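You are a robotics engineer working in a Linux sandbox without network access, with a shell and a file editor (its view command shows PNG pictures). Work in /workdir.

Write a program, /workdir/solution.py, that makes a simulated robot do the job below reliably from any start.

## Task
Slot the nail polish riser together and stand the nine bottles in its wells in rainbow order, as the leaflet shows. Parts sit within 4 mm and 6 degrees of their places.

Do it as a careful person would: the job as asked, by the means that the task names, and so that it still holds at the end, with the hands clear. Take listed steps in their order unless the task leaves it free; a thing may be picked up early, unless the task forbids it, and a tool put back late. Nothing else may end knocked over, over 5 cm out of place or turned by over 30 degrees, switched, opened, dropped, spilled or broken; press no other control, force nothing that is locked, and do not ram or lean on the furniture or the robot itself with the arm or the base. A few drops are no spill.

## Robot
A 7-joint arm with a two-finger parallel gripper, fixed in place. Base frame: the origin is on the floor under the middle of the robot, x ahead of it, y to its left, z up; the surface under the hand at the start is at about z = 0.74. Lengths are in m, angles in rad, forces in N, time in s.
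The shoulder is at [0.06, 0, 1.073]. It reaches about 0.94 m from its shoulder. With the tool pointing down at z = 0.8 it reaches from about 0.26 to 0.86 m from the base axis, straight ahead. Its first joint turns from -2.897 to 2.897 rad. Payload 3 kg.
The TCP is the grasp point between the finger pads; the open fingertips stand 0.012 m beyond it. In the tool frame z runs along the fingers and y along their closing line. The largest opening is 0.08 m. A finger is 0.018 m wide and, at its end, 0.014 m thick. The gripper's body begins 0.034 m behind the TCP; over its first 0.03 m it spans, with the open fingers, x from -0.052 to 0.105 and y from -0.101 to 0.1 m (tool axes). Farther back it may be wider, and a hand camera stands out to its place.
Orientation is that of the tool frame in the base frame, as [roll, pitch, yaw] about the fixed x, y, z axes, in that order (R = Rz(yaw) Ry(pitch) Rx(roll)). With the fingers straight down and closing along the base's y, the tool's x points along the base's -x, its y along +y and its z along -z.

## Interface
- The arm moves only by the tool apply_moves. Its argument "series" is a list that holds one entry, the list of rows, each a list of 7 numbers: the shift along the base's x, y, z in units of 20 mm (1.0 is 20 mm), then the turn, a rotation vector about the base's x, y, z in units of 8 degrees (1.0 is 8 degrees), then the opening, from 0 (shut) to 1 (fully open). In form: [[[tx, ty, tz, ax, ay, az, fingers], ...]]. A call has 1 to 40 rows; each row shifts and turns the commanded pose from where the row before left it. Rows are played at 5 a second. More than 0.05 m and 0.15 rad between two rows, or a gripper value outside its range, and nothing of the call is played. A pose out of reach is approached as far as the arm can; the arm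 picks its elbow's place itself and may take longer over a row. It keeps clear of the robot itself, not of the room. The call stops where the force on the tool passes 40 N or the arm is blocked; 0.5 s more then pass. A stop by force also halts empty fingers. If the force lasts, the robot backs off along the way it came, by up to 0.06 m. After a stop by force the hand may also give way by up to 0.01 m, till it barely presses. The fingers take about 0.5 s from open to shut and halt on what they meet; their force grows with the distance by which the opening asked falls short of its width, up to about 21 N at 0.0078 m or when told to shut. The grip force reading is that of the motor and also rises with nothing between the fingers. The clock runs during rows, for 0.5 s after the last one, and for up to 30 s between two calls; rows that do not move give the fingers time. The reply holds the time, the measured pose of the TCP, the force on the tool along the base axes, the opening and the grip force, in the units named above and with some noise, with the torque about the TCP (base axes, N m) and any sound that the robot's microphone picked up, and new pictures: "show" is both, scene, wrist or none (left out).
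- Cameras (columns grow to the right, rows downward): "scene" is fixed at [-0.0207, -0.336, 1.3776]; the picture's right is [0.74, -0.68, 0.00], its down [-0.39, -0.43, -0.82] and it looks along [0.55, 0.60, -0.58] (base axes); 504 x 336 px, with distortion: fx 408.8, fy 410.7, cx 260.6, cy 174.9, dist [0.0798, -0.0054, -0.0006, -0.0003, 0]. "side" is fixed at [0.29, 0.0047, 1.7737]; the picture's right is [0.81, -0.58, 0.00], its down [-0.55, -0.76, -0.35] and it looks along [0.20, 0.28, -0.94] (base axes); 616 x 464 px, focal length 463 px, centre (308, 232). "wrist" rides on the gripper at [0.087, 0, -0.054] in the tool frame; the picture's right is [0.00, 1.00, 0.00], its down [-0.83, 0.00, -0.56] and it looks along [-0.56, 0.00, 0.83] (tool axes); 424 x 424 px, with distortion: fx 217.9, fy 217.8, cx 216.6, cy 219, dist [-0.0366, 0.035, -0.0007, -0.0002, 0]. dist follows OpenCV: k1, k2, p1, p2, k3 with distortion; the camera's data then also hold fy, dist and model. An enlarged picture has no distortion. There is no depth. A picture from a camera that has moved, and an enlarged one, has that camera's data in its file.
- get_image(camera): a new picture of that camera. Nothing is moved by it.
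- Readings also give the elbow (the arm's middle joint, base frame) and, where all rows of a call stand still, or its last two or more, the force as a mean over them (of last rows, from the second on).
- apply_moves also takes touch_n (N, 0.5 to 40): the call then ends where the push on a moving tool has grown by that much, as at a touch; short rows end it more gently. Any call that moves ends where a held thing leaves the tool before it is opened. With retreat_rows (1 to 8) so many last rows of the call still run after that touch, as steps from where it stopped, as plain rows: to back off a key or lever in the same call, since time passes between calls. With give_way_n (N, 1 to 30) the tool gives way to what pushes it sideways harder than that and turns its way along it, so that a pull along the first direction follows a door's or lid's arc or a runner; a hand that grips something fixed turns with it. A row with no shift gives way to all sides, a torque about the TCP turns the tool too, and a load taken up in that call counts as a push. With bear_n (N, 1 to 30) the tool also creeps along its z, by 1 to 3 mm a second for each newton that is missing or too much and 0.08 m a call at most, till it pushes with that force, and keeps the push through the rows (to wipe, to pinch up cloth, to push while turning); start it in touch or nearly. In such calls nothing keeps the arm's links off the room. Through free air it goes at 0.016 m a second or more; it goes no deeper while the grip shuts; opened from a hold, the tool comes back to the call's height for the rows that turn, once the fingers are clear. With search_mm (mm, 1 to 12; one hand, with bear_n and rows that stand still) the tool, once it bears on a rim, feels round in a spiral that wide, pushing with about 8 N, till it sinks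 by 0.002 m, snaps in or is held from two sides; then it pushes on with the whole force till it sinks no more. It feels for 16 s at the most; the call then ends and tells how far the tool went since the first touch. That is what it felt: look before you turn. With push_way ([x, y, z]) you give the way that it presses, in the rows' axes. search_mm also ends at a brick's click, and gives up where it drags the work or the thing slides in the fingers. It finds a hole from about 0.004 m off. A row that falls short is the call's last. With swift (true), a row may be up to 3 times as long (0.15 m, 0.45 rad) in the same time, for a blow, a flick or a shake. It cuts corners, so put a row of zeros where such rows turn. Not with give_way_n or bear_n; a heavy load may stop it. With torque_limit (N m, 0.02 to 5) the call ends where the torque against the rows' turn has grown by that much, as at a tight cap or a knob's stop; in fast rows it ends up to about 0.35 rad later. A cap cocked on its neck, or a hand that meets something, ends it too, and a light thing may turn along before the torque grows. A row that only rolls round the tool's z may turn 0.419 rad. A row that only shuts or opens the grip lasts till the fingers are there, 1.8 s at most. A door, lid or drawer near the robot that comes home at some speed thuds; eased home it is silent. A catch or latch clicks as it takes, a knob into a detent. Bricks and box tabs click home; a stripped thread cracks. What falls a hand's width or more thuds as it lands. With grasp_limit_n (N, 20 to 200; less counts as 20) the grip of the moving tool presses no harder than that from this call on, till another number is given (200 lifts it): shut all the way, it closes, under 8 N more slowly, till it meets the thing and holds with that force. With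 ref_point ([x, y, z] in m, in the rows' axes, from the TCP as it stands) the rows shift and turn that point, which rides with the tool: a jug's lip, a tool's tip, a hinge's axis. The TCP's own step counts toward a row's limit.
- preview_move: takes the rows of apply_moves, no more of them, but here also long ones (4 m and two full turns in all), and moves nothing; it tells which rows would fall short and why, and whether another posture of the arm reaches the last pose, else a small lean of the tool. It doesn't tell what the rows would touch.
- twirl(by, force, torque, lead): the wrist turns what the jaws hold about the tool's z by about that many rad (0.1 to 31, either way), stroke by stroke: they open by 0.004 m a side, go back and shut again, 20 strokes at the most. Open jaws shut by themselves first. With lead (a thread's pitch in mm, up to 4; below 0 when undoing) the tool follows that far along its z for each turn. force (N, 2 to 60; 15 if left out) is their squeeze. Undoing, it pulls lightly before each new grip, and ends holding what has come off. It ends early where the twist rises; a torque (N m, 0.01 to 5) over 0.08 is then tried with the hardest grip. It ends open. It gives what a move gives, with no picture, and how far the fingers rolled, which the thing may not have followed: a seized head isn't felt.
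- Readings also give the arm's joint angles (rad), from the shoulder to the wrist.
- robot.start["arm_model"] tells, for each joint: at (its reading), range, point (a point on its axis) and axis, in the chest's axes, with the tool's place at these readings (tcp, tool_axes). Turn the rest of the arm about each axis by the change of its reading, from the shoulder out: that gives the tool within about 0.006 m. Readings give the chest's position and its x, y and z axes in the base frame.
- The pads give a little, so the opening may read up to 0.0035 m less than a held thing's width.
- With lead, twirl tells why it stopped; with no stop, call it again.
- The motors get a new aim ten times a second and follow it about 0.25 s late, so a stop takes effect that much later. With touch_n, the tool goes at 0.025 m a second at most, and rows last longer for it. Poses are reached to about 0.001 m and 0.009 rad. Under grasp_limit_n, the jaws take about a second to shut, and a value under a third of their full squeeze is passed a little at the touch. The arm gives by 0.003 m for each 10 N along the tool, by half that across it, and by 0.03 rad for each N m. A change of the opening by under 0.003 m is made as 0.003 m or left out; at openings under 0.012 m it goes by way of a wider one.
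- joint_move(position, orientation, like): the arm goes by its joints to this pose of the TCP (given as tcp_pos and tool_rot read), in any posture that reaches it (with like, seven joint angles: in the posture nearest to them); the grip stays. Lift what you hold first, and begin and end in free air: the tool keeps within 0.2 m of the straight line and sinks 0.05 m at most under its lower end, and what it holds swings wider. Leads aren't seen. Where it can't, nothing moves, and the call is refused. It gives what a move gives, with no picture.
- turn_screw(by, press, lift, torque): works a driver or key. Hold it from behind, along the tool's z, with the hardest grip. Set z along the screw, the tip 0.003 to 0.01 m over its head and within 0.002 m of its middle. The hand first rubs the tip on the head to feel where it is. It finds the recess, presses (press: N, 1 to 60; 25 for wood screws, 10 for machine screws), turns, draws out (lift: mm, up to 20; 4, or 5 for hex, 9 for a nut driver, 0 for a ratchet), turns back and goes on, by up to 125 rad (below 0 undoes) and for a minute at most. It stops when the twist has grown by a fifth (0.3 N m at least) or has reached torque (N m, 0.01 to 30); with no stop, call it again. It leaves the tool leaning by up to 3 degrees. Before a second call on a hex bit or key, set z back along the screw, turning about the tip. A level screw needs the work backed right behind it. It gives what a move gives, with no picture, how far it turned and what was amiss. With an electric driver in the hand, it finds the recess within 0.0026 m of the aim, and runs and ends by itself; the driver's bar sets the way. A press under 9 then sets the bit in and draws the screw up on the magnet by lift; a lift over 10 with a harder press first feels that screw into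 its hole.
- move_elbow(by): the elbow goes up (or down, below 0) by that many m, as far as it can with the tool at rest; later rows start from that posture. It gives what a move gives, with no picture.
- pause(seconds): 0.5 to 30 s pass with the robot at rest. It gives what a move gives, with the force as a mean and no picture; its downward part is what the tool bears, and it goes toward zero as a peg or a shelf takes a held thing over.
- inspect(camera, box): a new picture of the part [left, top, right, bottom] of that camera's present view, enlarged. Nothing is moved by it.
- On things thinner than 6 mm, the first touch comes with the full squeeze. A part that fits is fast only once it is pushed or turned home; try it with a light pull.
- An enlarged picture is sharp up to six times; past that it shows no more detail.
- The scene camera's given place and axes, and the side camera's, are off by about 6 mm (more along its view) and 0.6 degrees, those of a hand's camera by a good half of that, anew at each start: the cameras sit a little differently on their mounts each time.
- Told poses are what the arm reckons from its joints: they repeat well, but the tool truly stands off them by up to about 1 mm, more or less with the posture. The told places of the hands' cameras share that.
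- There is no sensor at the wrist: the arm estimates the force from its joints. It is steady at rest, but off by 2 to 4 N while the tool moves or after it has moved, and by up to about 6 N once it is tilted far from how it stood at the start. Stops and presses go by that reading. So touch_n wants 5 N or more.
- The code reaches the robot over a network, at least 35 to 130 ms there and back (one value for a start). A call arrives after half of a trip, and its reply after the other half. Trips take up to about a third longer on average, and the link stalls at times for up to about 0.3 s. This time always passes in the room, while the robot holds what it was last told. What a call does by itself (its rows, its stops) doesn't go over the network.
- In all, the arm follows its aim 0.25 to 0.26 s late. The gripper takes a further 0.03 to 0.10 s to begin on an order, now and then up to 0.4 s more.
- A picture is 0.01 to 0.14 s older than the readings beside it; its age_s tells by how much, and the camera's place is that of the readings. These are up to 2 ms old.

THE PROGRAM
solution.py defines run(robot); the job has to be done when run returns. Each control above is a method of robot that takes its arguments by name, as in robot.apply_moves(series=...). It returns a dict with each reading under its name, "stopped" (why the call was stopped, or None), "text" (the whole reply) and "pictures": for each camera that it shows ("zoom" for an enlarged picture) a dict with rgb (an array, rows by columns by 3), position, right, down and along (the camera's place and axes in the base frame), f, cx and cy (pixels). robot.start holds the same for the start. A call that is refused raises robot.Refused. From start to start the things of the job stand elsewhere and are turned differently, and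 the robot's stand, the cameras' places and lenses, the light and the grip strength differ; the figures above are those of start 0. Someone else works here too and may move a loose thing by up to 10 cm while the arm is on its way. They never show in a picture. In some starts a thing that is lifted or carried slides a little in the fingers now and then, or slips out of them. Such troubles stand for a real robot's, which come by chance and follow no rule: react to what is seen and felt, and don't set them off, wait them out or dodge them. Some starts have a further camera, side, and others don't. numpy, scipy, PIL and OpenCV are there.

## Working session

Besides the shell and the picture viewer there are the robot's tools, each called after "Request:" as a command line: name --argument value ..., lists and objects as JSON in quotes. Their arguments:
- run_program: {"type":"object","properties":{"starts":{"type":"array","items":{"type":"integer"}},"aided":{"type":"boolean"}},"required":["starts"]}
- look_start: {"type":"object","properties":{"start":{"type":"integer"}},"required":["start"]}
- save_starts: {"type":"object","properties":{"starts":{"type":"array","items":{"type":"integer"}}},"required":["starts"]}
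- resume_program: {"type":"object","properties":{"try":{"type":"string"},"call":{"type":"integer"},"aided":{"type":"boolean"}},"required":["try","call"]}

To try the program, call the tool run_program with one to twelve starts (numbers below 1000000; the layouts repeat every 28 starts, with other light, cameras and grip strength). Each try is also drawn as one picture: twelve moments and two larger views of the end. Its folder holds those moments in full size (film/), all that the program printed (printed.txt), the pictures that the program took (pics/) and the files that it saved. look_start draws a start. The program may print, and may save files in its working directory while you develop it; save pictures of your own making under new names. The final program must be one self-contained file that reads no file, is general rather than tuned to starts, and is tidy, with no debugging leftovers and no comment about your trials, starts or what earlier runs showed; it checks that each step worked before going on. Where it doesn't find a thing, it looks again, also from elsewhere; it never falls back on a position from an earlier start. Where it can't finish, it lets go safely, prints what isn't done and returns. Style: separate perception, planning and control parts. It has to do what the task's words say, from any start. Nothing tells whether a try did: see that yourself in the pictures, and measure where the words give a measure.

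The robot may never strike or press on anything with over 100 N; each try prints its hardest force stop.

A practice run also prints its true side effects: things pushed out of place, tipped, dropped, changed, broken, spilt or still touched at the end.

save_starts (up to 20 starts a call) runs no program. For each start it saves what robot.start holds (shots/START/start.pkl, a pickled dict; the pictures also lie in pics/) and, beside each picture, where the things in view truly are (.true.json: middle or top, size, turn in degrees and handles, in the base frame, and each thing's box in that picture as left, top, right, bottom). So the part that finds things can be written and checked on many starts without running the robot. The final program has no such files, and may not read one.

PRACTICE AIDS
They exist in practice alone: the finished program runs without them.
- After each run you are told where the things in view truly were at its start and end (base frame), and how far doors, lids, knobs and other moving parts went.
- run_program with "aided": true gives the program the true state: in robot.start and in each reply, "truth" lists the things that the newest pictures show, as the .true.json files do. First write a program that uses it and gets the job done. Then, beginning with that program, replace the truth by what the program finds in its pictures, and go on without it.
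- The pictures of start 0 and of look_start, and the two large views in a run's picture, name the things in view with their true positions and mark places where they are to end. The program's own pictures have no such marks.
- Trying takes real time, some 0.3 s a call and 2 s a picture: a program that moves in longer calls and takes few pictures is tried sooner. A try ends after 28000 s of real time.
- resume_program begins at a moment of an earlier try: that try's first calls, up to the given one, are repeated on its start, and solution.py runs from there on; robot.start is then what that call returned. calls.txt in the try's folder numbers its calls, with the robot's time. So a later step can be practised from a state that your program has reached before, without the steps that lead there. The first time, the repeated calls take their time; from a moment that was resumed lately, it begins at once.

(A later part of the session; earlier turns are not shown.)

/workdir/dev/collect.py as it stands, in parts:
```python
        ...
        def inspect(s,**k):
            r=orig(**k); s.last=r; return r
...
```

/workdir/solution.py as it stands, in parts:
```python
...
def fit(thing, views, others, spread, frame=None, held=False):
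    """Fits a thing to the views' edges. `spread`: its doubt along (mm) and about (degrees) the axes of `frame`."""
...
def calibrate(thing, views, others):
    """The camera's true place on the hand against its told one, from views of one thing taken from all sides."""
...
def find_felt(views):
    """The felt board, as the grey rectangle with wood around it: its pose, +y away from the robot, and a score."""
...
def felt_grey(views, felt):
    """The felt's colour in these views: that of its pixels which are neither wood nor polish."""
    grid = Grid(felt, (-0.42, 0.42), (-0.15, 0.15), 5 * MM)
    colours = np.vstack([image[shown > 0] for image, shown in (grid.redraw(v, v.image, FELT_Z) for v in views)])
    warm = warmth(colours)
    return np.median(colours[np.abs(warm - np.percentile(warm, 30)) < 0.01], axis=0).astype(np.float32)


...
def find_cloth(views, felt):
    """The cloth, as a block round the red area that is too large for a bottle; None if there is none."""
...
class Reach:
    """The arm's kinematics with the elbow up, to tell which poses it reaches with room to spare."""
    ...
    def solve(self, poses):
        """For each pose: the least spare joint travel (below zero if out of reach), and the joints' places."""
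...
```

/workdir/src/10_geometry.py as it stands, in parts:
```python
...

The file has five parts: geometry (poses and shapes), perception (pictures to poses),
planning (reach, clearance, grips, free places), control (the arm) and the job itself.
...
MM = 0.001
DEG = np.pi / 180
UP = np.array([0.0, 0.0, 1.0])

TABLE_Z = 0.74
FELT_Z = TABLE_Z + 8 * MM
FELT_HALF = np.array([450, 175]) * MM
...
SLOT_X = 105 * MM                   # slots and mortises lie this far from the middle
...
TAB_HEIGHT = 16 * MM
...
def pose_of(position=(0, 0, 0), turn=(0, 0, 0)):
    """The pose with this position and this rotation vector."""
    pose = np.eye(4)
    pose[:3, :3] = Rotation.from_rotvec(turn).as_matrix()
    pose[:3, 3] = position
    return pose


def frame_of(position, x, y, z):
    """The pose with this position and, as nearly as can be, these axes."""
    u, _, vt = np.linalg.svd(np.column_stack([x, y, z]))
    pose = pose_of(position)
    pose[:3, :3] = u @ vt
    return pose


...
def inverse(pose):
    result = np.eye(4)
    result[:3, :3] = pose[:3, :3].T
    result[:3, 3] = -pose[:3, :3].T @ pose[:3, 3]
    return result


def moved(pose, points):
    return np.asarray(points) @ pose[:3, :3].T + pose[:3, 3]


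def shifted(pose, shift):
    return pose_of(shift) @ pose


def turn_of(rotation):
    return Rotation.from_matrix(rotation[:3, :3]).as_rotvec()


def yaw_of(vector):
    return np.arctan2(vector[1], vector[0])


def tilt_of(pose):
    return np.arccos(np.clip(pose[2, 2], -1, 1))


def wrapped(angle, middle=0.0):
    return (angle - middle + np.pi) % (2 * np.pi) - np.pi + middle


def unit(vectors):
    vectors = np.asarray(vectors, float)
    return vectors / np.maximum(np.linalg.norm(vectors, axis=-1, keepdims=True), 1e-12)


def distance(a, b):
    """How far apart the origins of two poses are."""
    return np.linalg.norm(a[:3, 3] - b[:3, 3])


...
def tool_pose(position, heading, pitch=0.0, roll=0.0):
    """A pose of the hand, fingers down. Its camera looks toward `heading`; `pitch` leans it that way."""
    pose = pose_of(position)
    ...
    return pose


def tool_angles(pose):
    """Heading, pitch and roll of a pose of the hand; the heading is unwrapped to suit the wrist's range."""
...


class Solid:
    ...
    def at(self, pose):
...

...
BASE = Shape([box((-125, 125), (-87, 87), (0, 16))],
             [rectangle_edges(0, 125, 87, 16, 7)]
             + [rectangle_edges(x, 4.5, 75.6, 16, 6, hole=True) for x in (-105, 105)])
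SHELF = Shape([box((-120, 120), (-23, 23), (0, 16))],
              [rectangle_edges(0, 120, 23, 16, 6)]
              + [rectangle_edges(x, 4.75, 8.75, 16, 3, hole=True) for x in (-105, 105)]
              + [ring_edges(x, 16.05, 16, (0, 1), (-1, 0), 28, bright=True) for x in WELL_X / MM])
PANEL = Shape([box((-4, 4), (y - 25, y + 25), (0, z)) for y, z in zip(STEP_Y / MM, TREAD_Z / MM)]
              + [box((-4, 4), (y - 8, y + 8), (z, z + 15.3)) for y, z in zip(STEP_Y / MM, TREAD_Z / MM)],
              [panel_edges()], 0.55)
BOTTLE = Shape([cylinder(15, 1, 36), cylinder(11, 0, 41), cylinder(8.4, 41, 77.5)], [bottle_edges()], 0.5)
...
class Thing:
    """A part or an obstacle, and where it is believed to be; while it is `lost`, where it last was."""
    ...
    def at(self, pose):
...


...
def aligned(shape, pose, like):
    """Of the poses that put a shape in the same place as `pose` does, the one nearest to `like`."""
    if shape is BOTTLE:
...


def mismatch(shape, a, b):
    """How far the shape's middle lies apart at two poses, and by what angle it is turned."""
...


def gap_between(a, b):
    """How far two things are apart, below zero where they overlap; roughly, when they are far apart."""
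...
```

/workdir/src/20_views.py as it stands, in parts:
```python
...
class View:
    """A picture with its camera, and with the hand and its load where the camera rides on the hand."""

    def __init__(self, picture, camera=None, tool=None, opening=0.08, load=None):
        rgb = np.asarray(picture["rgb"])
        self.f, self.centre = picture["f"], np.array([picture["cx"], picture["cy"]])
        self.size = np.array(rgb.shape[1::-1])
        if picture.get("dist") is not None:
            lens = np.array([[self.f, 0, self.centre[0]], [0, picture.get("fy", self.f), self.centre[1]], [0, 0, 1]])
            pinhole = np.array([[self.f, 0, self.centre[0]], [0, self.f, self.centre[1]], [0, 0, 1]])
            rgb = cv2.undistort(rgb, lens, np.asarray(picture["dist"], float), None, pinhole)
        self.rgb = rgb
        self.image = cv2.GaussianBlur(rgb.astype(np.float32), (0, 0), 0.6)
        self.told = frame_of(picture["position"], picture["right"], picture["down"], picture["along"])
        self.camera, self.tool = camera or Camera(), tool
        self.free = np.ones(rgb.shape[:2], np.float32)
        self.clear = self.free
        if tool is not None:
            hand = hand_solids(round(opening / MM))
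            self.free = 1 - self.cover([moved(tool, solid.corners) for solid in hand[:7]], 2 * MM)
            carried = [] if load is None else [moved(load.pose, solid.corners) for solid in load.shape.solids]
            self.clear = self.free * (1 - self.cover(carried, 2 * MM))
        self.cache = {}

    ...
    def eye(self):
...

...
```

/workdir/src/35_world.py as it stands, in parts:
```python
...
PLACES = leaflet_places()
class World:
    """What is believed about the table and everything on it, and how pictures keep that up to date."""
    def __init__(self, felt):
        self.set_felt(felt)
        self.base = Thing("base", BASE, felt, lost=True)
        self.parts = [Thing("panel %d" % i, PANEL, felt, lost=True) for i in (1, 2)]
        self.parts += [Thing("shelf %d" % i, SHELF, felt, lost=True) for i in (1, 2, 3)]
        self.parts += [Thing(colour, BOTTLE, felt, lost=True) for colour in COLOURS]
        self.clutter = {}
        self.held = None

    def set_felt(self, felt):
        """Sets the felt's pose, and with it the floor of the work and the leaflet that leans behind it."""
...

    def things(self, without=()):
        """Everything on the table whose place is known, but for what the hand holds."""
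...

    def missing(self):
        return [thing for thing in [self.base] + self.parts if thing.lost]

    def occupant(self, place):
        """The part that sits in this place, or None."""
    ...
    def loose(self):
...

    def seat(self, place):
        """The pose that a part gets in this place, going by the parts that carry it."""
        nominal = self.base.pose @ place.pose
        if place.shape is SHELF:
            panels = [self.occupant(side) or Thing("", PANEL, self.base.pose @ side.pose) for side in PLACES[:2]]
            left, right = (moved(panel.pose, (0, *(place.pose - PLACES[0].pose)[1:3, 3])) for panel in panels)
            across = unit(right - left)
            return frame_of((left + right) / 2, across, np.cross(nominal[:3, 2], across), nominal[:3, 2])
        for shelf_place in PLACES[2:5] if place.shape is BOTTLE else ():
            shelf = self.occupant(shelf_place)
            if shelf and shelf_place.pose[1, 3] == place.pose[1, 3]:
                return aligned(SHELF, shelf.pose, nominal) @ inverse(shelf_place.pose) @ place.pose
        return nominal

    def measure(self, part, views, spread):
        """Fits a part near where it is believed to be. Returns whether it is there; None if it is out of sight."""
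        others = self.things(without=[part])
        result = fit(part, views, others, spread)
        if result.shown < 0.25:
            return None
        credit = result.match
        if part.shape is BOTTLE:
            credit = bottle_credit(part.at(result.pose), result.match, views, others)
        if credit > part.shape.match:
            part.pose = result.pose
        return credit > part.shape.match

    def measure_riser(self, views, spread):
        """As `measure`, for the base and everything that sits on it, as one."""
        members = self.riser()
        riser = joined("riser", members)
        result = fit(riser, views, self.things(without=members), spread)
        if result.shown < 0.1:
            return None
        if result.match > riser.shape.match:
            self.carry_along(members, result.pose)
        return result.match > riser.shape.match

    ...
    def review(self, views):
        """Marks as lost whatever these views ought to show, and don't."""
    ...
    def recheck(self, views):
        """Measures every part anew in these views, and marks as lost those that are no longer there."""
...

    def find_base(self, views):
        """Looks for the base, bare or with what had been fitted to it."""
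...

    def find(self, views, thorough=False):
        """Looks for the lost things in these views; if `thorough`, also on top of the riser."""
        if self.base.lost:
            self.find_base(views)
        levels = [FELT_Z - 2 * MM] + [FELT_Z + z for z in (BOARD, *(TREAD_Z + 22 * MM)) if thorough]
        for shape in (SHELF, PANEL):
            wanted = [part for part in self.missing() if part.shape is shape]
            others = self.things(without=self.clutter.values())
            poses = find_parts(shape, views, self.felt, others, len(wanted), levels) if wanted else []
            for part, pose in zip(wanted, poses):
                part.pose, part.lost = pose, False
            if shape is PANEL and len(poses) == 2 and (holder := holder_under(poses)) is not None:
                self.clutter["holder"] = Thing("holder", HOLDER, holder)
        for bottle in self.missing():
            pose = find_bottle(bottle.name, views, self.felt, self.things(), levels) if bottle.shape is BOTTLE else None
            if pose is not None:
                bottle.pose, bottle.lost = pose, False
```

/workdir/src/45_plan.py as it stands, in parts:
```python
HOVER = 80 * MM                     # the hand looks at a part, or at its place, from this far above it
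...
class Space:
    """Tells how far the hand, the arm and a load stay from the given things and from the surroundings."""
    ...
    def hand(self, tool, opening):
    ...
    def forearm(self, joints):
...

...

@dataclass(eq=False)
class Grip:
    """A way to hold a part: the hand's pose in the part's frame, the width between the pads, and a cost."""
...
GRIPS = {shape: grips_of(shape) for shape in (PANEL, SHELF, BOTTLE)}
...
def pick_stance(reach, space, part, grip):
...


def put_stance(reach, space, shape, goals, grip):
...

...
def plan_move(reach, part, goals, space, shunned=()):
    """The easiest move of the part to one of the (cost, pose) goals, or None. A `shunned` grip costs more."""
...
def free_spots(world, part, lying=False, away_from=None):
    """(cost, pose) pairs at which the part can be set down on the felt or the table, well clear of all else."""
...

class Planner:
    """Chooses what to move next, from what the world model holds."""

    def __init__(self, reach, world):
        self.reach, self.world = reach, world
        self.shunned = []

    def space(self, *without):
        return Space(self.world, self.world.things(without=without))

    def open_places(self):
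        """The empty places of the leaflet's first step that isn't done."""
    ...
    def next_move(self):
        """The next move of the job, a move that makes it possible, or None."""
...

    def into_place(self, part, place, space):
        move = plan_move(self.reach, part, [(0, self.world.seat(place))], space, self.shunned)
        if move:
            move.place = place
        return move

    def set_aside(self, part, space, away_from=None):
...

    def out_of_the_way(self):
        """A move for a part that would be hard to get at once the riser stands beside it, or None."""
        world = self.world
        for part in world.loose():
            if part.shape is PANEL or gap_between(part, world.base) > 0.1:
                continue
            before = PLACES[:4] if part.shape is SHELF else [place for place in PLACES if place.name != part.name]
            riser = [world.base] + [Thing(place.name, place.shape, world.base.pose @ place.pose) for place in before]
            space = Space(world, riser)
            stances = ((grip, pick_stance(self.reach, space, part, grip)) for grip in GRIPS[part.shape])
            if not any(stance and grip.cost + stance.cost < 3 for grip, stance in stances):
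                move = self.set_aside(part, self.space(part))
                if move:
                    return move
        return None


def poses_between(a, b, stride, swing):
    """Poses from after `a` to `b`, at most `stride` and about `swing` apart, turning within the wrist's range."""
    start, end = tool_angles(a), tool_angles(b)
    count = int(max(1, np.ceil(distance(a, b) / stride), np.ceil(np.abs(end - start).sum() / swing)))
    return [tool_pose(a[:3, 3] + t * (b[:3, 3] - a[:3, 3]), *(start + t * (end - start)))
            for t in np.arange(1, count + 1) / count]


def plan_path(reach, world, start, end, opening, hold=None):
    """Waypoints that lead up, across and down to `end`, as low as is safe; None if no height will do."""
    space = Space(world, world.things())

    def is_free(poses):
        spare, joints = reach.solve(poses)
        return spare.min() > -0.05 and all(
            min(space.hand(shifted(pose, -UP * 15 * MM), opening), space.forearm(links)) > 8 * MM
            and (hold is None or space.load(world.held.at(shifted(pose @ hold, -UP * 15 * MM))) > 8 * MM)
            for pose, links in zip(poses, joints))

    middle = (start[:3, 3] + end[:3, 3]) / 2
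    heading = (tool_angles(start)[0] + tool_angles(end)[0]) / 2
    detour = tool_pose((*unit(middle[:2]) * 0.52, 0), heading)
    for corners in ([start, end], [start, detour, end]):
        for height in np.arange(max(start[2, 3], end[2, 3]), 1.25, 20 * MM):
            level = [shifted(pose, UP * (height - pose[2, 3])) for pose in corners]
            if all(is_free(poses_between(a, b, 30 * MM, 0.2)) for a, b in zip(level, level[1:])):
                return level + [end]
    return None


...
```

```bash
cd /workdir; python - <<'EOF'
import re
p='src/20_views.py'; s=open(p).read()
s=s.replace('''@dataclass
class Camera:''','''def camera_pose(picture):
    return frame_of(picture["position"], picture["right"], picture["down"], picture["along"])


@dataclass
class Camera:''')
s=s.replace('''        self.told = frame_of(picture["position"], picture["right"], picture["down"], picture["along"])
''','''        self.told = camera_pose(picture)
''')
open(p,'w').write(s)

p='src/45_plan.py'; s=open(p).read()
i=s.index('def plan_path(')
s=s[:i].rstrip()+'\n'
# move poses_between above the planner
j=s.index('def poses_between(')
between=s[j:]; s=s[:j].rstrip()+'\n'
s=s.replace('class Planner:',between+'\n\nclass Planner:')
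old=s[s.index('    def out_of_the_way(self):'):]
new='''    def out_of_the_way(self):
        """A move for a part that would be much harder to get at once the riser stands beside it, or None."""
        def effort(part, things):
            space = Space(self.world, things)
            stances = ((grip, pick_stance(self.reach, space, part, grip)) for grip in GRIPS[part.shape])
            return min((grip.cost + stance.cost for grip, stance in stances if stance), default=np.inf)

        base = self.world.base
        for part in self.world.loose():
            if part.shape is not PANEL and gap_between(part, base) < 0.1:
                before = PLACES[:4] if part.shape is SHELF else [place for place in PLACES if place.name != part.name]
                riser = [Thing(place.name, place.shape, base.pose @ place.pose) for place in before]
                if effort(part, [base] + riser) > effort(part, [base]) + 3:
                    if move := self.set_aside(part, self.space(part)):
                        return move
        return None

    def put_down(self, move):
        """Plans the second half of the move anew for the way its part is really held. Returns whether there is one."""
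        world, space = self.world, self.space()
        grip = Grip(inverse(world.hold), move.grip.width, 0)
        goals = self.seat_for(move.part, move.place) if move.place else [(0, move.put.part)]
        put = put_stance(self.reach, space, move.part.shape, goals, grip)
        if put is None or not (move.place or space.load(move.part.at(put.part)) > 10 * MM):
            return self.put_away(move)
        move.put = put
        return True

    def put_away(self, move):
        """Sends the held part to a free spot instead. Returns whether there is one."""
        part, grip = move.part, Grip(inverse(self.world.hold), move.grip.width, 0)
        spots = free_spots(self.world, part) + [(3 + cost, pose) for cost, pose in free_spots(self.world, part, lying=True)]
        put = put_stance(self.reach, self.space(), part.shape, spots, grip)
        move.place, move.put = None, put or move.put
        return put is not None

    def are_free(self, poses, opening, margin):
        """For each pose, whether the arm reaches it and stays this far from everything, also a little lower."""
        space = self.space()
        spare, joints = self.reach.solve(poses)
        for pose, travel, links in zip(poses, spare, joints):
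            lower = shifted(pose, -UP * 15 * MM)
            load = self.world.load(lower)
            yield (travel > -0.05 and min(space.hand(lower, opening), space.forearm(links)) > margin
                   and (load is None or space.load(load) > margin))

    def path(self, start, end, opening):
        """Waypoints that lead up, across and down to `end`, as low as is safe; None if no height will do."""
        middle = (start[:3, 3] + end[:3, 3]) / 2
        detour = tool_pose((*unit(middle[:2]) * 0.52, 0), (tool_angles(start)[0] + tool_angles(end)[0]) / 2)
        for corners in ([start, end], [start, detour, end]):
            for height in np.arange(max(start[2, 3], end[2, 3]), 1.25, 20 * MM):
                level = [shifted(pose, UP * (height - pose[2, 3])) for pose in corners]
                poses = [pose for a, b in zip(level, level[1:]) for pose in poses_between(a, b, 30 * MM, 0.2)]
                if all(self.are_free(poses, opening, 8 * MM)):
                    return level + [end]
        return None

    def viewpoint(self, eye, target, away, heading, pitch):
        """A pose of the hand near this heading and pitch with `target` this far ahead of its camera, or None."""
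        options = sorted(itertools.product((0, -30, 30, -60, 60), (0, -10, 10, -20, 20, -32, 32)),
                         key=lambda change: abs(change[0]) / 2 + abs(change[1]))
        poses = [tool_pose((0, 0, 0), heading + turn * DEG, pitch + lean * DEG) for turn, lean in options]
        poses = [shifted(pose, target - moved(pose @ eye, UP * away)) for pose in poses]
        poses = [pose for pose, spare in zip(poses, self.reach.solve(poses)[0]) if spare > 0.05 and pose[2, 3] > TABLE_Z + 0.17]
        return next(itertools.compress(poses, self.are_free(poses, OPEN, 30 * MM)), None) if poses else None
'''
s=s.replace(old,new)
s=s.replace('''    def into_place(self, part, place, space):
        move = plan_move(self.reach, part, [(0, self.world.seat(place))], space, self.shunned)
''','''    def seat_for(self, part, place):
        """The place's seat as a list of goals, which is empty while a loose part lies in the way."""
        seat = self.world.seat(place)
        in_the_way = [other for other in self.world.loose() if other is not part
                      and any(gap_between(part.at(shifted(seat, UP * lift)), other) < 0 for lift in (0, 40 * MM))]
        return [] if in_the_way else [(0, seat)]

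    def into_place(self, part, place, space):
        move = plan_move(self.reach, part, self.seat_for(part, place), space, self.shunned)
''')
s=s.replace('''    """Chooses what to move next, from what the world model holds."""''','''    """Chooses what to move next and by which way, from what the world model holds."""''')
open(p,'w').write(s)

p='src/10_geometry.py'; s=open(p).read()
s=s.replace('''TABLE_Z = 0.74
''','''OPEN = 80 * MM                      # the fingers' largest opening
TABLE_Z = 0.74
''')
open(p,'w').write(s)
p='src/20_views.py'; s=open(p).read()
s=s.replace('opening=0.08','opening=OPEN'); open(p,'w').write(s)

p='src/35_world.py'; s=open(p).read()
s=s.replace('''        self.held = None

''','''        self.held, self.hold = None, None      # the part in the hand, and its pose in the tool frame

''',1)
s=s.replace('''    def missing(self):''','''    def load(self, tool):
        """The held part as it is with the hand at this pose, or None."""
        return self.held and self.held.at(tool @ self.hold)

    def missing(self):''')
old=s[s.index('    def seat(self, place):'):s.index('    def measure(self, part, views, spread):')]
new='''    def carriers(self, place):
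        """The parts that a part rests on in this place."""
        below = {PANEL: [], SHELF: PLACES[:2], BOTTLE: [other for other in PLACES[2:5] if other.pose[1, 3] == place.pose[1, 3]]}
        return [(other, part) for other in below[place.shape] if (part := self.occupant(other))]

    def seat(self, place):
        """The pose that a part gets in this place, going by the parts that carry it."""
        nominal = self.base.pose @ place.pose
        seats = [aligned(part.shape, part.pose, nominal) @ inverse(other.pose) for other, part in self.carriers(place)]
        if len(seats) != 2:
            return seats[0] @ place.pose if seats else nominal
        left, right = (moved(seat @ place.pose, (x, 0, TAB_HEIGHT / 2)) for seat, x in zip(seats, (-SLOT_X, SLOT_X)))
        across, up = unit(right - left), nominal[:3, 2]
        return frame_of((left + right) / 2 - up * TAB_HEIGHT / 2, across, np.cross(up, across), up)

'''
s=s.replace(old,new)
s=s.replace('''        if credit > part.shape.match:
            part.pose = result.pose
        return credit > part.shape.match
''','''        if credit > part.shape.match:
            part.pose = result.pose
        return credit > part.shape.match

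    def measure_hold(self, view):
        """Fits the held part in the hand, where it may have slid or swung. Returns whether it is there."""
        for spread in ((2, 0.5, 1.5, 1, 2, 1), (8, 1, 10, 2, 12, 2), (15, 1, 20, 3, 35, 3)):
            result = fit(self.load(view.tool), [view], self.things(), spread, view.tool, held=True)
            if result.match > 0.7 and result.shown > 0.1:
                self.hold = inverse(view.tool) @ result.pose
                self.held.pose = result.pose
                return True
        return False
''')
open(p,'w').write(s)
EOF
cat > src/60_control.py <<'EOF'


# ======================================================================================
# Control
# ======================================================================================

class Arm:
    """Moves the hand, works the fingers and takes pictures with the hand's camera."""

    def __init__(self, robot):
        self.robot = robot
        self.note(robot.start)
        self.aim, self.opening = self.pose, OPEN
        picture = robot.start["pictures"]["wrist"]
        self.camera = Camera()
        self.eye = inverse(self.pose) @ camera_pose(picture)
        self.frame_size = np.array(np.shape(picture["rgb"])[1::-1])
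        self.lens = picture["f"], np.array([picture["cx"], picture["cy"]])

    def note(self, reply):
        self.pose = pose_of(reply["tcp_pos"], Rotation.from_euler("xyz", reply["tool_rot"]).as_rotvec())
        self.width = reply["width"]

    def play(self, poses, **options):
        """Runs through these poses, one to a row. Returns why the arm stopped short, or None."""
        for first in range(0, len(poses), 40):
            rows = []
            for pose in poses[first:first + 40]:
                shift = (pose[:3, 3] - self.aim[:3, 3]) / (20 * MM)
                turn = turn_of(pose[:3, :3] @ self.aim[:3, :3].T) / (8 * DEG)
                rows.append([*map(float, shift), *map(float, turn), float(self.opening / OPEN)])
                self.aim = pose
            reply = self.robot.apply_moves(series=[rows], **options)
            self.note(reply)
            if reply["stopped"] or distance(self.pose, self.aim) > 6 * MM:
                self.aim = self.pose
                return reply["stopped"] or "the hand fell short"
        return None

    def follow(self, waypoints, stride=40 * MM, **options):
        """Goes through the waypoints in straight lines, with a short halt at each."""
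        poses = [self.aim]
        for waypoint in waypoints:
            if not np.allclose(waypoint, poses[-1], atol=1e-5):
                poses += poses_between(poses[-1], waypoint, stride, 0.13) + [waypoint]
        return self.play(poses[1:], **options)

    def feel(self, waypoints, force=10, stride=10 * MM):
        """As `follow`, but slowly, and only till the hand meets this much resistance."""
        return self.follow(waypoints, stride, touch_n=force)

    def set_fingers(self, opening):
        self.opening = min(opening, OPEN)
        self.play([self.aim] * 3)

    def wait(self, seconds):
        self.note(self.robot.pause(seconds=seconds))

    def look(self, load, zoom=1.0, toward=None):
        """A view, enlarged about the point `toward` as far as the frame allows. `load(tool)` is what the hand holds."""
        f, middle = self.lens
        if toward is not None:
            local = moved(inverse(self.pose @ self.eye), toward)
            middle = middle + f * local[:2] / local[2]
        half = self.frame_size / 2 / zoom
        middle = np.clip(middle, half, self.frame_size - half)
        corners = [float(value) for value in (*(middle - half), *(middle + half))]
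        picture = self.robot.inspect(camera="wrist", box=corners)["pictures"]["zoom"]
        self.pose = camera_pose(picture) @ inverse(self.eye)
        return View(picture, self.camera, self.pose, self.width, load(self.pose))
EOF
cat > src/70_job.py <<'EOF'


# ======================================================================================
# The job
# ======================================================================================

class Setback(Exception):
    """A step didn't work out. The job takes a new look and goes on from what it finds."""


class Stuck(Exception):
    """The job can't go on."""


class Lookout:
    """Takes the hand to where it can see, and keeps the world model up to date."""

    def __init__(self, arm, world, planner):
        self.arm, self.world, self.planner = arm, world, planner

    def travel(self, end):
        path = self.planner.path(self.arm.aim, end, max(self.arm.width, self.arm.opening))
        trouble = self.arm.follow(path) if path else "there is no free way"
        if trouble:
            raise Setback(trouble)

    def look(self, zoom=1.0, toward=None):
        return self.arm.look(self.world.load, zoom, toward)

    def views_of(self, target, away, sides, zoom=1.0):
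        """Views of a point from these (turn, pitch) sides in degrees, as far as the arm can get there."""
        views = []
        for turn, pitch in sides:
            pose = self.planner.viewpoint(self.arm.eye, target, away, yaw_of(target) + turn * DEG, pitch * DEG)
            if pose is not None:
                self.travel(pose)
                views.append(self.look(zoom))
        return views

    def overview(self, turn=0, pitch=23):
        """Views that together cover the felt and the table round it."""
        targets = [moved(self.world.felt, (x, -0.12, FELT_Z - TABLE_Z)) for x in (-0.3, 0, 0.3)]
        if np.linalg.norm(targets[0] - self.arm.pose[:3, 3]) > np.linalg.norm(targets[-1] - self.arm.pose[:3, 3]):
            targets.reverse()
        return [view for target in targets for view in self.views_of(target, 0.46, [(turn, pitch)])]

    def survey(self):
        """Finds the felt and the base, calibrates the hand's camera on the base, then finds the other things."""
        world, camera = self.world, self.arm.camera
        for turn, pitch in ((0, 23), (60, 10), (-60, 10)):
            views = self.overview(turn, pitch)
            felt, score = find_felt(views) if views else (None, 0)
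            if score > 0.3:
                world.set_felt(felt)
                camera.grey = felt_grey(views, felt)
                world.find_first_base(views)
            if not world.base.lost:
                break
        else:
            raise Stuck("the base is nowhere to be seen")
        close = self.views_of(world.base.middle, 0.34, ((-80, 6), (0, 26), (0, -6), (90, 17), (170, 11)), 1.8)
        mount = calibrate(world.base, views + close, [])
        if mount is None:
            world.base.lost = True
            raise Setback("the views of the base don't agree")
        camera.mount = mount
        world.measure_riser(close, (5, 5, 4, 2, 2, 2))
        world.find_surroundings(views)
        world.find(views)
        bottles = [part.middle for part in world.loose() if part.shape is BOTTLE]
        if bottles:
            views += self.views_of(np.mean(bottles, 0), 0.36, ((90, 3), (0, 26)), 1.5)
            world.recheck(views)
            world.find(views)

    def search(self):
        """Looks for what is lost: first where it was, then all over the table and from other sides."""
        world = self.world
        for stage, (turn, pitch) in enumerate(((0, 15), (0, 23), (70, 10), (-70, 10))):
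            last_seen = world.missing()[0].middle * (1, 1, 0) + UP * (FELT_Z + 20 * MM)
            views = self.overview(turn, pitch) if stage else []
            views += self.views_of(last_seen, 0.36, ((turn + 45, pitch), (turn - 45, pitch)), 1.0)
            world.recheck(views)
            world.find(views, thorough=stage > 0)
            if not world.missing():
                return

    def inspect_riser(self):
        """Checks every part of the riser in new views from both sides of its front."""
        world = self.world
        front = wrapped(yaw_of(world.base.pose[:3, 1]) - yaw_of(world.base.middle)) / DEG
        views = self.views_of(world.base.middle + UP * 70 * MM, 0.33, ((front - 30, 15), (front + 30, 15)), 1.4)
        world.recheck(views)


class Handler:
    """Carries out moves, and checks each of their steps in a picture."""

    # Where a part is tried next (mm from where it seems to belong) after it has met the rim of its place.
    TRIALS = ((0, 0), (0, 0), (0, -1.3), (0, 1.3), (1.3, 0), (-1.3, 0), (0, -2.5), (0, 2.5), (2.5, 0), (-2.5, 0))

    def __init__(self, arm, world, lookout):
        self.arm, self.world, self.lookout = arm, world, lookout

    def feel(self, *waypoints):
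        if trouble := self.arm.feel(waypoints):
            raise Setback(trouble)

    def close_look(self, part, pose=None):
        point = moved(part.pose if pose is None else pose, part.shape.middle)
        return self.lookout.look(1.5 if part.shape is BOTTLE else 1.0, point)

    def check_surroundings(self, view):
        known = self.world.things()
        self.world.review([view])
        if gone := [thing.name for thing in known if thing.lost]:
            raise Setback("%s is no longer where it was" % ", ".join(gone))

    def locate(self, move, view, spread):
        """The pose at which the hand has the move's grip on its part, as this view shows the part."""
        part = move.part
        if not self.world.measure(part, [view], spread):
            part.lost = True
            raise Setback("%s is no longer where it was" % part.name)
        shift, turn = mismatch(part.shape, part.pose, move.pick.part)
        if shift > 4 * MM or turn > 5 * DEG:
            raise Setback("%s lies a little differently" % part.name)
        return aligned(part.shape, part.pose, move.pick.part) @ move.grip.pose

    def pick(self, move):
        arm, world, part = self.arm, self.world, move.part
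        arm.opening = move.pick.opening
        self.lookout.travel(shifted(move.pick.tool, UP * HOVER))
        view = self.lookout.look()
        tool = self.locate(move, view, (3, 3, 1, 1, 1, 2))
        self.check_surroundings(view)
        self.feel(shifted(tool, UP * HOVER), tool)
        tool = self.locate(move, self.close_look(part), (1.5, 1.5, 0.7, 0.7, 0.7, 1))
        if distance(tool, arm.pose) > 1.5 * MM:
            self.feel(tool)
        arm.set_fingers(0)
        if abs(arm.width - move.grip.width) > 4 * MM:
            arm.set_fingers(move.pick.opening)
            part.lost = True
            raise Setback("the fingers didn't close on %s" % part.name)
        world.held, world.hold = part, inverse(arm.pose) @ tool @ inverse(move.grip.pose)
        self.feel(shifted(arm.aim, UP * HOVER))
        self.check_hold(self.close_look(part, arm.pose @ world.hold))

    def check_hold(self, view):
        if not self.world.measure_hold(view):
            raise Setback("%s isn't seen in the hand" % self.world.held.name)

    def tool_for(self, pose, lift=0.0, offset=(0, 0)):
        """The hand's pose that has the held part at this pose, lifted and shifted along the part's own x and y."""
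        return shifted(pose, UP * lift + pose[:3, :2] @ offset) @ inverse(self.world.hold)

    def put(self, move):
        self.lookout.travel(shifted(move.put.tool, UP * HOVER))
        view = self.lookout.look()
        self.check_hold(view)
        self.check_surroundings(view)
        if move.place:
            self.measure_seat(move, view, (4, 4, 1, 0.5, 0.5, 2))
            self.insert(move)
        else:
            self.set_down(move)
        self.release(move)

    def measure_seat(self, move, view, spread):
        """The pose that the move's part gets in its place, as this view shows the riser."""
        world, place = self.world, move.place
        if not world.measure_riser([view], spread):
            world.base.lost = True
            raise Setback("the riser is no longer where it was")
        for _, carrier in world.carriers(place):
            world.measure(carrier, [view], (0.7, 0.7, 0.3, 0.3, 0.5, 0.3))
        seat = aligned(place.shape, world.seat(place), move.put.part)
        if distance(seat, move.put.part) > 5 * MM:
            raise Setback("the riser stands a little differently")
        return seat

    def insert(self, move):
        """Lowers the held part into its place; where it meets the rim, lifts it, looks again and tries anew."""
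        arm, world, part, depth = self.arm, self.world, move.part, move.place.depth
        seat = aligned(part.shape, world.seat(move.place), move.put.part)
        self.feel(self.tool_for(seat, HOVER))
        for offset in np.array(self.TRIALS) * MM:
            self.feel(self.tool_for(seat, depth + 12 * MM))
            view = self.close_look(part, seat)
            self.check_hold(view)
            seat = self.measure_seat(move, view, (1.5, 1.5, 0.7, 0.3, 0.3, 0.7))
            self.feel(self.tool_for(seat, depth + 4 * MM, offset))
            arm.feel([self.tool_for(seat, -3 * MM, offset)], 6, 2.5 * MM)
            self.check_hold(self.close_look(part, seat))
            shift, turn = mismatch(part.shape, part.pose, seat)
            if shift < 3.5 * MM and turn < 3 * DEG:
                part.pose = seat
                return
            self.feel(shifted(arm.aim, UP * 4 * MM))
        move.place, move.put.part = None, move.pick.part
        raise Setback("%s won't go into its place" % part.name)

    def set_down(self, move):
        self.feel(self.tool_for(move.put.part, HOVER), self.tool_for(move.put.part, 8 * MM))
        self.arm.feel([self.tool_for(move.put.part, -5 * MM)], 6, 2.5 * MM)
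        move.part.pose = self.arm.pose @ self.world.hold

    def release(self, move):
        arm, world, part = self.arm, self.world, move.part
        arm.set_fingers(move.put.opening)
        world.held = None
        self.feel(shifted(arm.aim, UP * HOVER))
        if not world.measure(part, [self.close_look(part)], (1, 1, 1, 1, 1, 1)):
            part.lost = True
            raise Setback("%s didn't stay where it was put" % part.name)


class Job:
    """Works through the leaflet, one move at a time, from whatever state the pictures show."""

    MAX_SETBACKS = 30

    def __init__(self, robot):
        self.arm = Arm(robot)
        self.world = World(find_felt([View(robot.start["pictures"]["scene"])])[0])
        self.planner = Planner(Reach(robot.start), self.world)
        self.lookout = Lookout(self.arm, self.world, self.planner)
        self.handler = Handler(self.arm, self.world, self.lookout)
        self.surveyed = False
        self.move = None

    def step(self):
        """Does the next thing that is called for. Returns whether the job is seen to be done."""
        world, planner = self.world, self.planner
        if not self.surveyed:
            self.lookout.survey()
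            self.surveyed = True
        elif world.missing():
            self.lookout.search()
            if world.missing():
                raise Stuck("%s can't be found" % world.missing()[0].name)
        elif world.held:
            if not planner.put_down(self.move):
                raise Stuck("there is no room to put %s down" % world.held.name)
            self.handler.put(self.move)
        elif planner.open_places():
            self.move = planner.next_move()
            if self.move is None:
                raise Stuck("the next part can't be got at")
            self.handler.pick(self.move)
        else:
            self.lookout.inspect_riser()
            return not world.missing() and not planner.open_places()
        return False

    def recover(self):
        """After a setback: notes a part that has slipped out of the fingers, and lifts the hand clear."""
        arm, world = self.arm, self.world
        if world.held and arm.width < self.move.grip.width - 5 * MM:
            world.held.pose, world.held.lost = arm.pose @ world.hold, True
            world.held = None
            arm.wait(2.0)
        if arm.pose[2, 3] < TABLE_Z + 0.25:
            arm.feel([shifted(arm.aim, UP * HOVER)], 20)

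    def work(self):
        setbacks = 0
        while True:
            try:
                if self.step():
                    return
            except Setback as setback:
                print("Setback:", setback)
                self.recover()
                setbacks += 1
                if setbacks == self.MAX_SETBACKS:
                    raise Stuck("too much has gone wrong") from setback


def run(robot):
    job = Job(robot)
    try:
        job.work()
        print("The riser is built and the nine bottles stand in rainbow order.")
    except Stuck as reason:
        print("Stopped: %s. Not done: %s." % (reason, ", ".join(place.name for place in PLACES if not job.world.occupant(place))))
EOF
python - <<'EOF'
p='/workdir/src/35_world.py'; s=open(p).read()
s=s.replace('''    def find(self, views, thorough=False):''','''    def find_first_base(self, views):
        """Looks for the base in one view at a time, as views don't agree before their camera is calibrated."""
        for view in views:
            if self.base.lost:
                self.find_base([view])

    def find_surroundings(self, views):
        self.set_felt(fit(self.floor[0], views, [self.base], (8, 8, 0, 0, 0, 1.2)).pose)
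        if cloth := find_cloth(views, self.felt):
            self.clutter["cloth"] = cloth

    def find(self, views, thorough=False):''')
open(p,'w').write(s)
EOF
cat > dev/trace.py <<'EOF'


# ---- dev tracing (not part of the final program) ----
import pickle as _pickle, time as _time, sys as _sys, traceback as _tb
_plain_run = run
def run(robot):
    LOG = []; T0 = _time.time(); state = dict(n=0, clock=0, truth=None, job=None, pic=0)
    trace = open('trace.txt', 'w')
    def note(*a): print('%4d %5.0f' % (state['n'], state['clock']), *a, file=trace, flush=True)
    class Proxy:
        start = robot.start; Refused = robot.Refused
        def __getattr__(s, k):
            f = getattr(robot, k)
            def g(**kw):
                r = f(**kw); state['n'] += 1; state['clock'] = r.get('clock', state['clock'])
                if k == 'inspect': state['truth'] = r.get('truth'); state['pic'] = state['n']
                if r.get('stopped'): note('   stop:', r['stopped'], 'w', r.get('width'), 'F', r.get('wrist_force'))
                if 'sound' in r.get('text', '').lower() or 'heard' in r.get('text', '').lower(): note('   text:', [l for l in r['text'].split('\n') if 'sound' in l.lower() or 'heard' in l.lower()])
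                return r
            return g
    SH = {'riser base': BASE, 'stepped side panel': PANEL, 'riser shelf': SHELF, 'polish bottle': BOTTLE}
    def err(th):
        tr = [t for t in (state['truth'] or []) if SH.get(t['name']) is th.shape]
        if not tr: return ''
        t = min(tr, key=lambda t: np.linalg.norm(th.middle - t['centre']))
        return 'err %s tilt %.1f/%s' % (((th.middle - t['centre']) / MM).round(1), tilt_of(th.pose) / DEG, t.get('tilt'))
    def rel(a, b):
        d = inverse(a) @ b; return np.r_[d[:3, 3] / MM, turn_of(d) / DEG].round(1)
    np.set_printoptions(suppress=True, linewidth=200)
    def wrap(cls, name, before=None, after=None):
        f = getattr(cls, name)
        def g(self, *a, **k):
            c = before(self, *a, **k) if before else None
            r = f(self, *a, **k)
            if after: after(self, r, c, *a, **k)
            return r
        setattr(cls, name, g)
    def snap():
        w = state['job'].world
        return dict(felt=w.felt, things=[(t.name, t.pose.copy(), t.lost) for t in [w.base] + w.parts], held=w.held and w.held.name, hold=w.hold,
                    clutter={k: (t.pose, t.shape.corners.min(0), t.shape.corners.max(0)) for k, t in w.clutter.items()})
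    def looked(self, v, c, *a, **k):
        v.n = state['pic']
        who = [f.name for f in _tb.extract_stack() if f.name not in ('g', 'looked', 'look', 'close_look')][-1]
        LOG.append(dict(n=v.n, who=who, tool=v.tool, width=self.width, truth=state['truth'], world=snap(), mount=self.camera.mount, grey=self.camera.grey))
    wrap(Job, '__init__', before=lambda s, r: state.update(job=s))
    wrap(Arm, 'look', after=looked)
    G = globals(); plain_fit = G['fit']
    def fit2(*a, **k):
        state['fit'] = r = plain_fit(*a, **k); return r
    G['fit'] = fit2
    def fs(): return 'm %.2f s %.2f' % (state['fit'].match, state['fit'].shown)
    wrap(World, 'measure', before=lambda s, p, *a: p.pose, after=lambda s, r, c, p, v, sp: note('  measure', p.name, r, fs(), rel(c, p.pose), err(p)) if len(v) == 1 or not r else None)
    wrap(World, 'measure_riser', before=lambda s, *a: s.base.pose, after=lambda s, r, c, v, sp: note('  riser', r, fs(), rel(c, s.base.pose), err(s.base)))
    wrap(World, 'measure_hold', before=lambda s, v: s.hold, after=lambda s, r, c, v: note('  hold', r, fs(), rel(inverse(s.hold @ inverse(c)) @ s.hold @ inverse(c), s.hold @ inverse(c)), err(s.held)))
    wrap(World, 'find', after=lambda s, r, c, *a, **k: note('find -> missing', [t.name for t in s.missing()]))
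    wrap(Lookout, 'survey', after=lambda s, r, c: note('surveyed; mount', rel(np.eye(4), s.arm.camera.mount), 'real %.0fs' % (_time.time() - T0)))
    wrap(Handler, 'pick', before=lambda s, m: note('PICK', m.part.name, '->', m.place and m.place.name, 'cost %.1f' % m.cost, 'at', m.part.middle.round(3), 'tilt %.0f' % (tilt_of(m.part.pose) / DEG), 'pick', (tool_angles(m.pick.tool) / DEG).round(), 'put', (tool_angles(m.put.tool) / DEG).round(), 'open %.0f' % (m.pick.opening / MM), 'real %.0fs' % (_time.time() - T0)))
    wrap(Handler, 'put', before=lambda s, m: note('PUT', m.part.name, '->', m.place and m.place.name))
    def felt_(s, r, c, wps, force=10, stride=0):
        if force == 6: note('  INSERT left', ((s.pose[:3, 3] - wps[-1][:3, 3]) / MM).round(1), 'rot', rel(wps[-1], s.pose)[3:])
    wrap(Arm, 'feel', after=felt_)
    wrap(Job, 'recover', before=lambda s: note('SETBACK', _sys.exc_info()[1]))
    try:
        _plain_run(Proxy())
    except Exception:
        note(_tb.format_exc()); print(_tb.format_exc()[-1500:])
    note('END real %.0fs' % (_time.time() - T0))
    _pickle.dump(dict(log=LOG, end=snap(), start={k: v for k, v in robot.start.items() if k != 'pictures'}), open('trace.pkl', 'wb'))
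EOF
cat > dev/build.sh <<'EOF'
#!/bin/bash
cd /workdir
if [ "$1" = final ]; then cat src/*.py > solution.py; else cat src/*.py dev/trace.py > solution.py; fi
python -c "import ast;ast.parse(open('solution.py').read())" && python -m pyflakes solution.py 2>/dev/null | head
EOF
chmod +x dev/build.sh; dev/build.sh; python /tmp/t13.py 0 6 13 11
```

```text
0 26s  pink 2.2(p-22 x0 o16 0.4/1.1)
6 32s  shelf 2 6.0(p-24 x60 o16 3.0/0.4)
13 25s  shelf 1 3.8(p-24 x40 o16 1.8/0.4)
11 20s  STUCK ['top shelf']
```

Request:
run_program --starts '[0]' --aided true

```text
start 0: the program ran to its end; ended at 357 s after 175 calls; force stops 0; side effects: none; picture: runs/012_start0/film.png
truly, at the start (base frame, m): riser base middle [0.606, 0.251, 0.756], turned 173.0 degrees; stepped side panel middle [0.567, -0.121, 0.803], turned -90.0 degrees; stepped side panel middle [0.567, -0.169, 0.803], turned -90.0 degrees; riser shelf middle [0.444, 0.522, 0.754], turned -46.0 degrees; riser shelf middle [0.588, 0.52, 0.756], turned -90.0 degrees; riser shelf middle [0.693, 0.495, 0.756], turned -83.0 degrees; polish bottle middle [0.582, 0.012, 0.787], turned -7.0 degrees; polish bottle middle [0.618, -0.065, 0.787], turned 116.0 degrees; polish bottle middle [0.518, 0.016, 0.787], turned -48.0 degrees; polish bottle middle [0.643, 0.064, 0.787], turned 34.0 degrees; polish bottle middle [0.363, 0.127, 0.779], turned 13.0 degrees; polish bottle middle [0.405, -0.026, 0.779], turned 70.0 degrees; polish bottle middle [0.521, -0.073, 0.787], turned 105.0 degrees; polish bottle middle [0.392, 0.037, 0.779], turned 112.0 degrees; polish bottle middle [0.629, 0.006, 0.787], turned -90.0 degrees; beige felt board middle [0.66, 0.24, 0.744], turned -90.0 degrees
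truly, at the end (base frame, m): riser base middle [0.606, 0.251, 0.756], turned 173.0 degrees; stepped side panel middle [0.71, 0.239, 0.804], turned -7.0 degrees; stepped side panel middle [0.502, 0.263, 0.804], turned -7.0 degrees; riser shelf middle [0.444, 0.522, 0.754], turned -46.0 degrees; riser shelf middle [0.482, 0.047, 0.756], turned -155.0 degrees; riser shelf middle [0.693, 0.495, 0.756], turned -83.0 degrees; polish bottle middle [0.582, 0.012, 0.787], turned -7.0 degrees; polish bottle middle [0.618, -0.065, 0.787], turned 116.0 degrees; polish bottle middle [0.518, 0.013, 0.787], turned -46.0 degrees; polish bottle middle [0.643, 0.064, 0.787], turned 34.0 degrees; polish bottle middle [0.363, 0.127, 0.779], turned 13.0 degrees; polish bottle middle [0.425, -0.082, 0.755], turned 16.0 degrees; polish bottle middle [0.521, -0.073, 0.787], turned 105.0 degrees; polish bottle middle [0.384, 0.048, 0.779], turned 134.0 degrees; polish bottle middle [0.629, 0.006, 0.787], turned -90.0 degrees; panel holder middle [0.577, -0.144, 0.756], turned -90.0 degrees
Setback: the riser is no longer where it was
Setback: the riser is no longer where it was
Setback: stopped in row 7: the held thing left the tool; the commanded pose is now the measured one
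Stopped: shelf 1 can't be found. Not done: bottom shelf, middle shelf, top shelf, red, orange, yellow, green, teal, blue, purple, pink, black.
```

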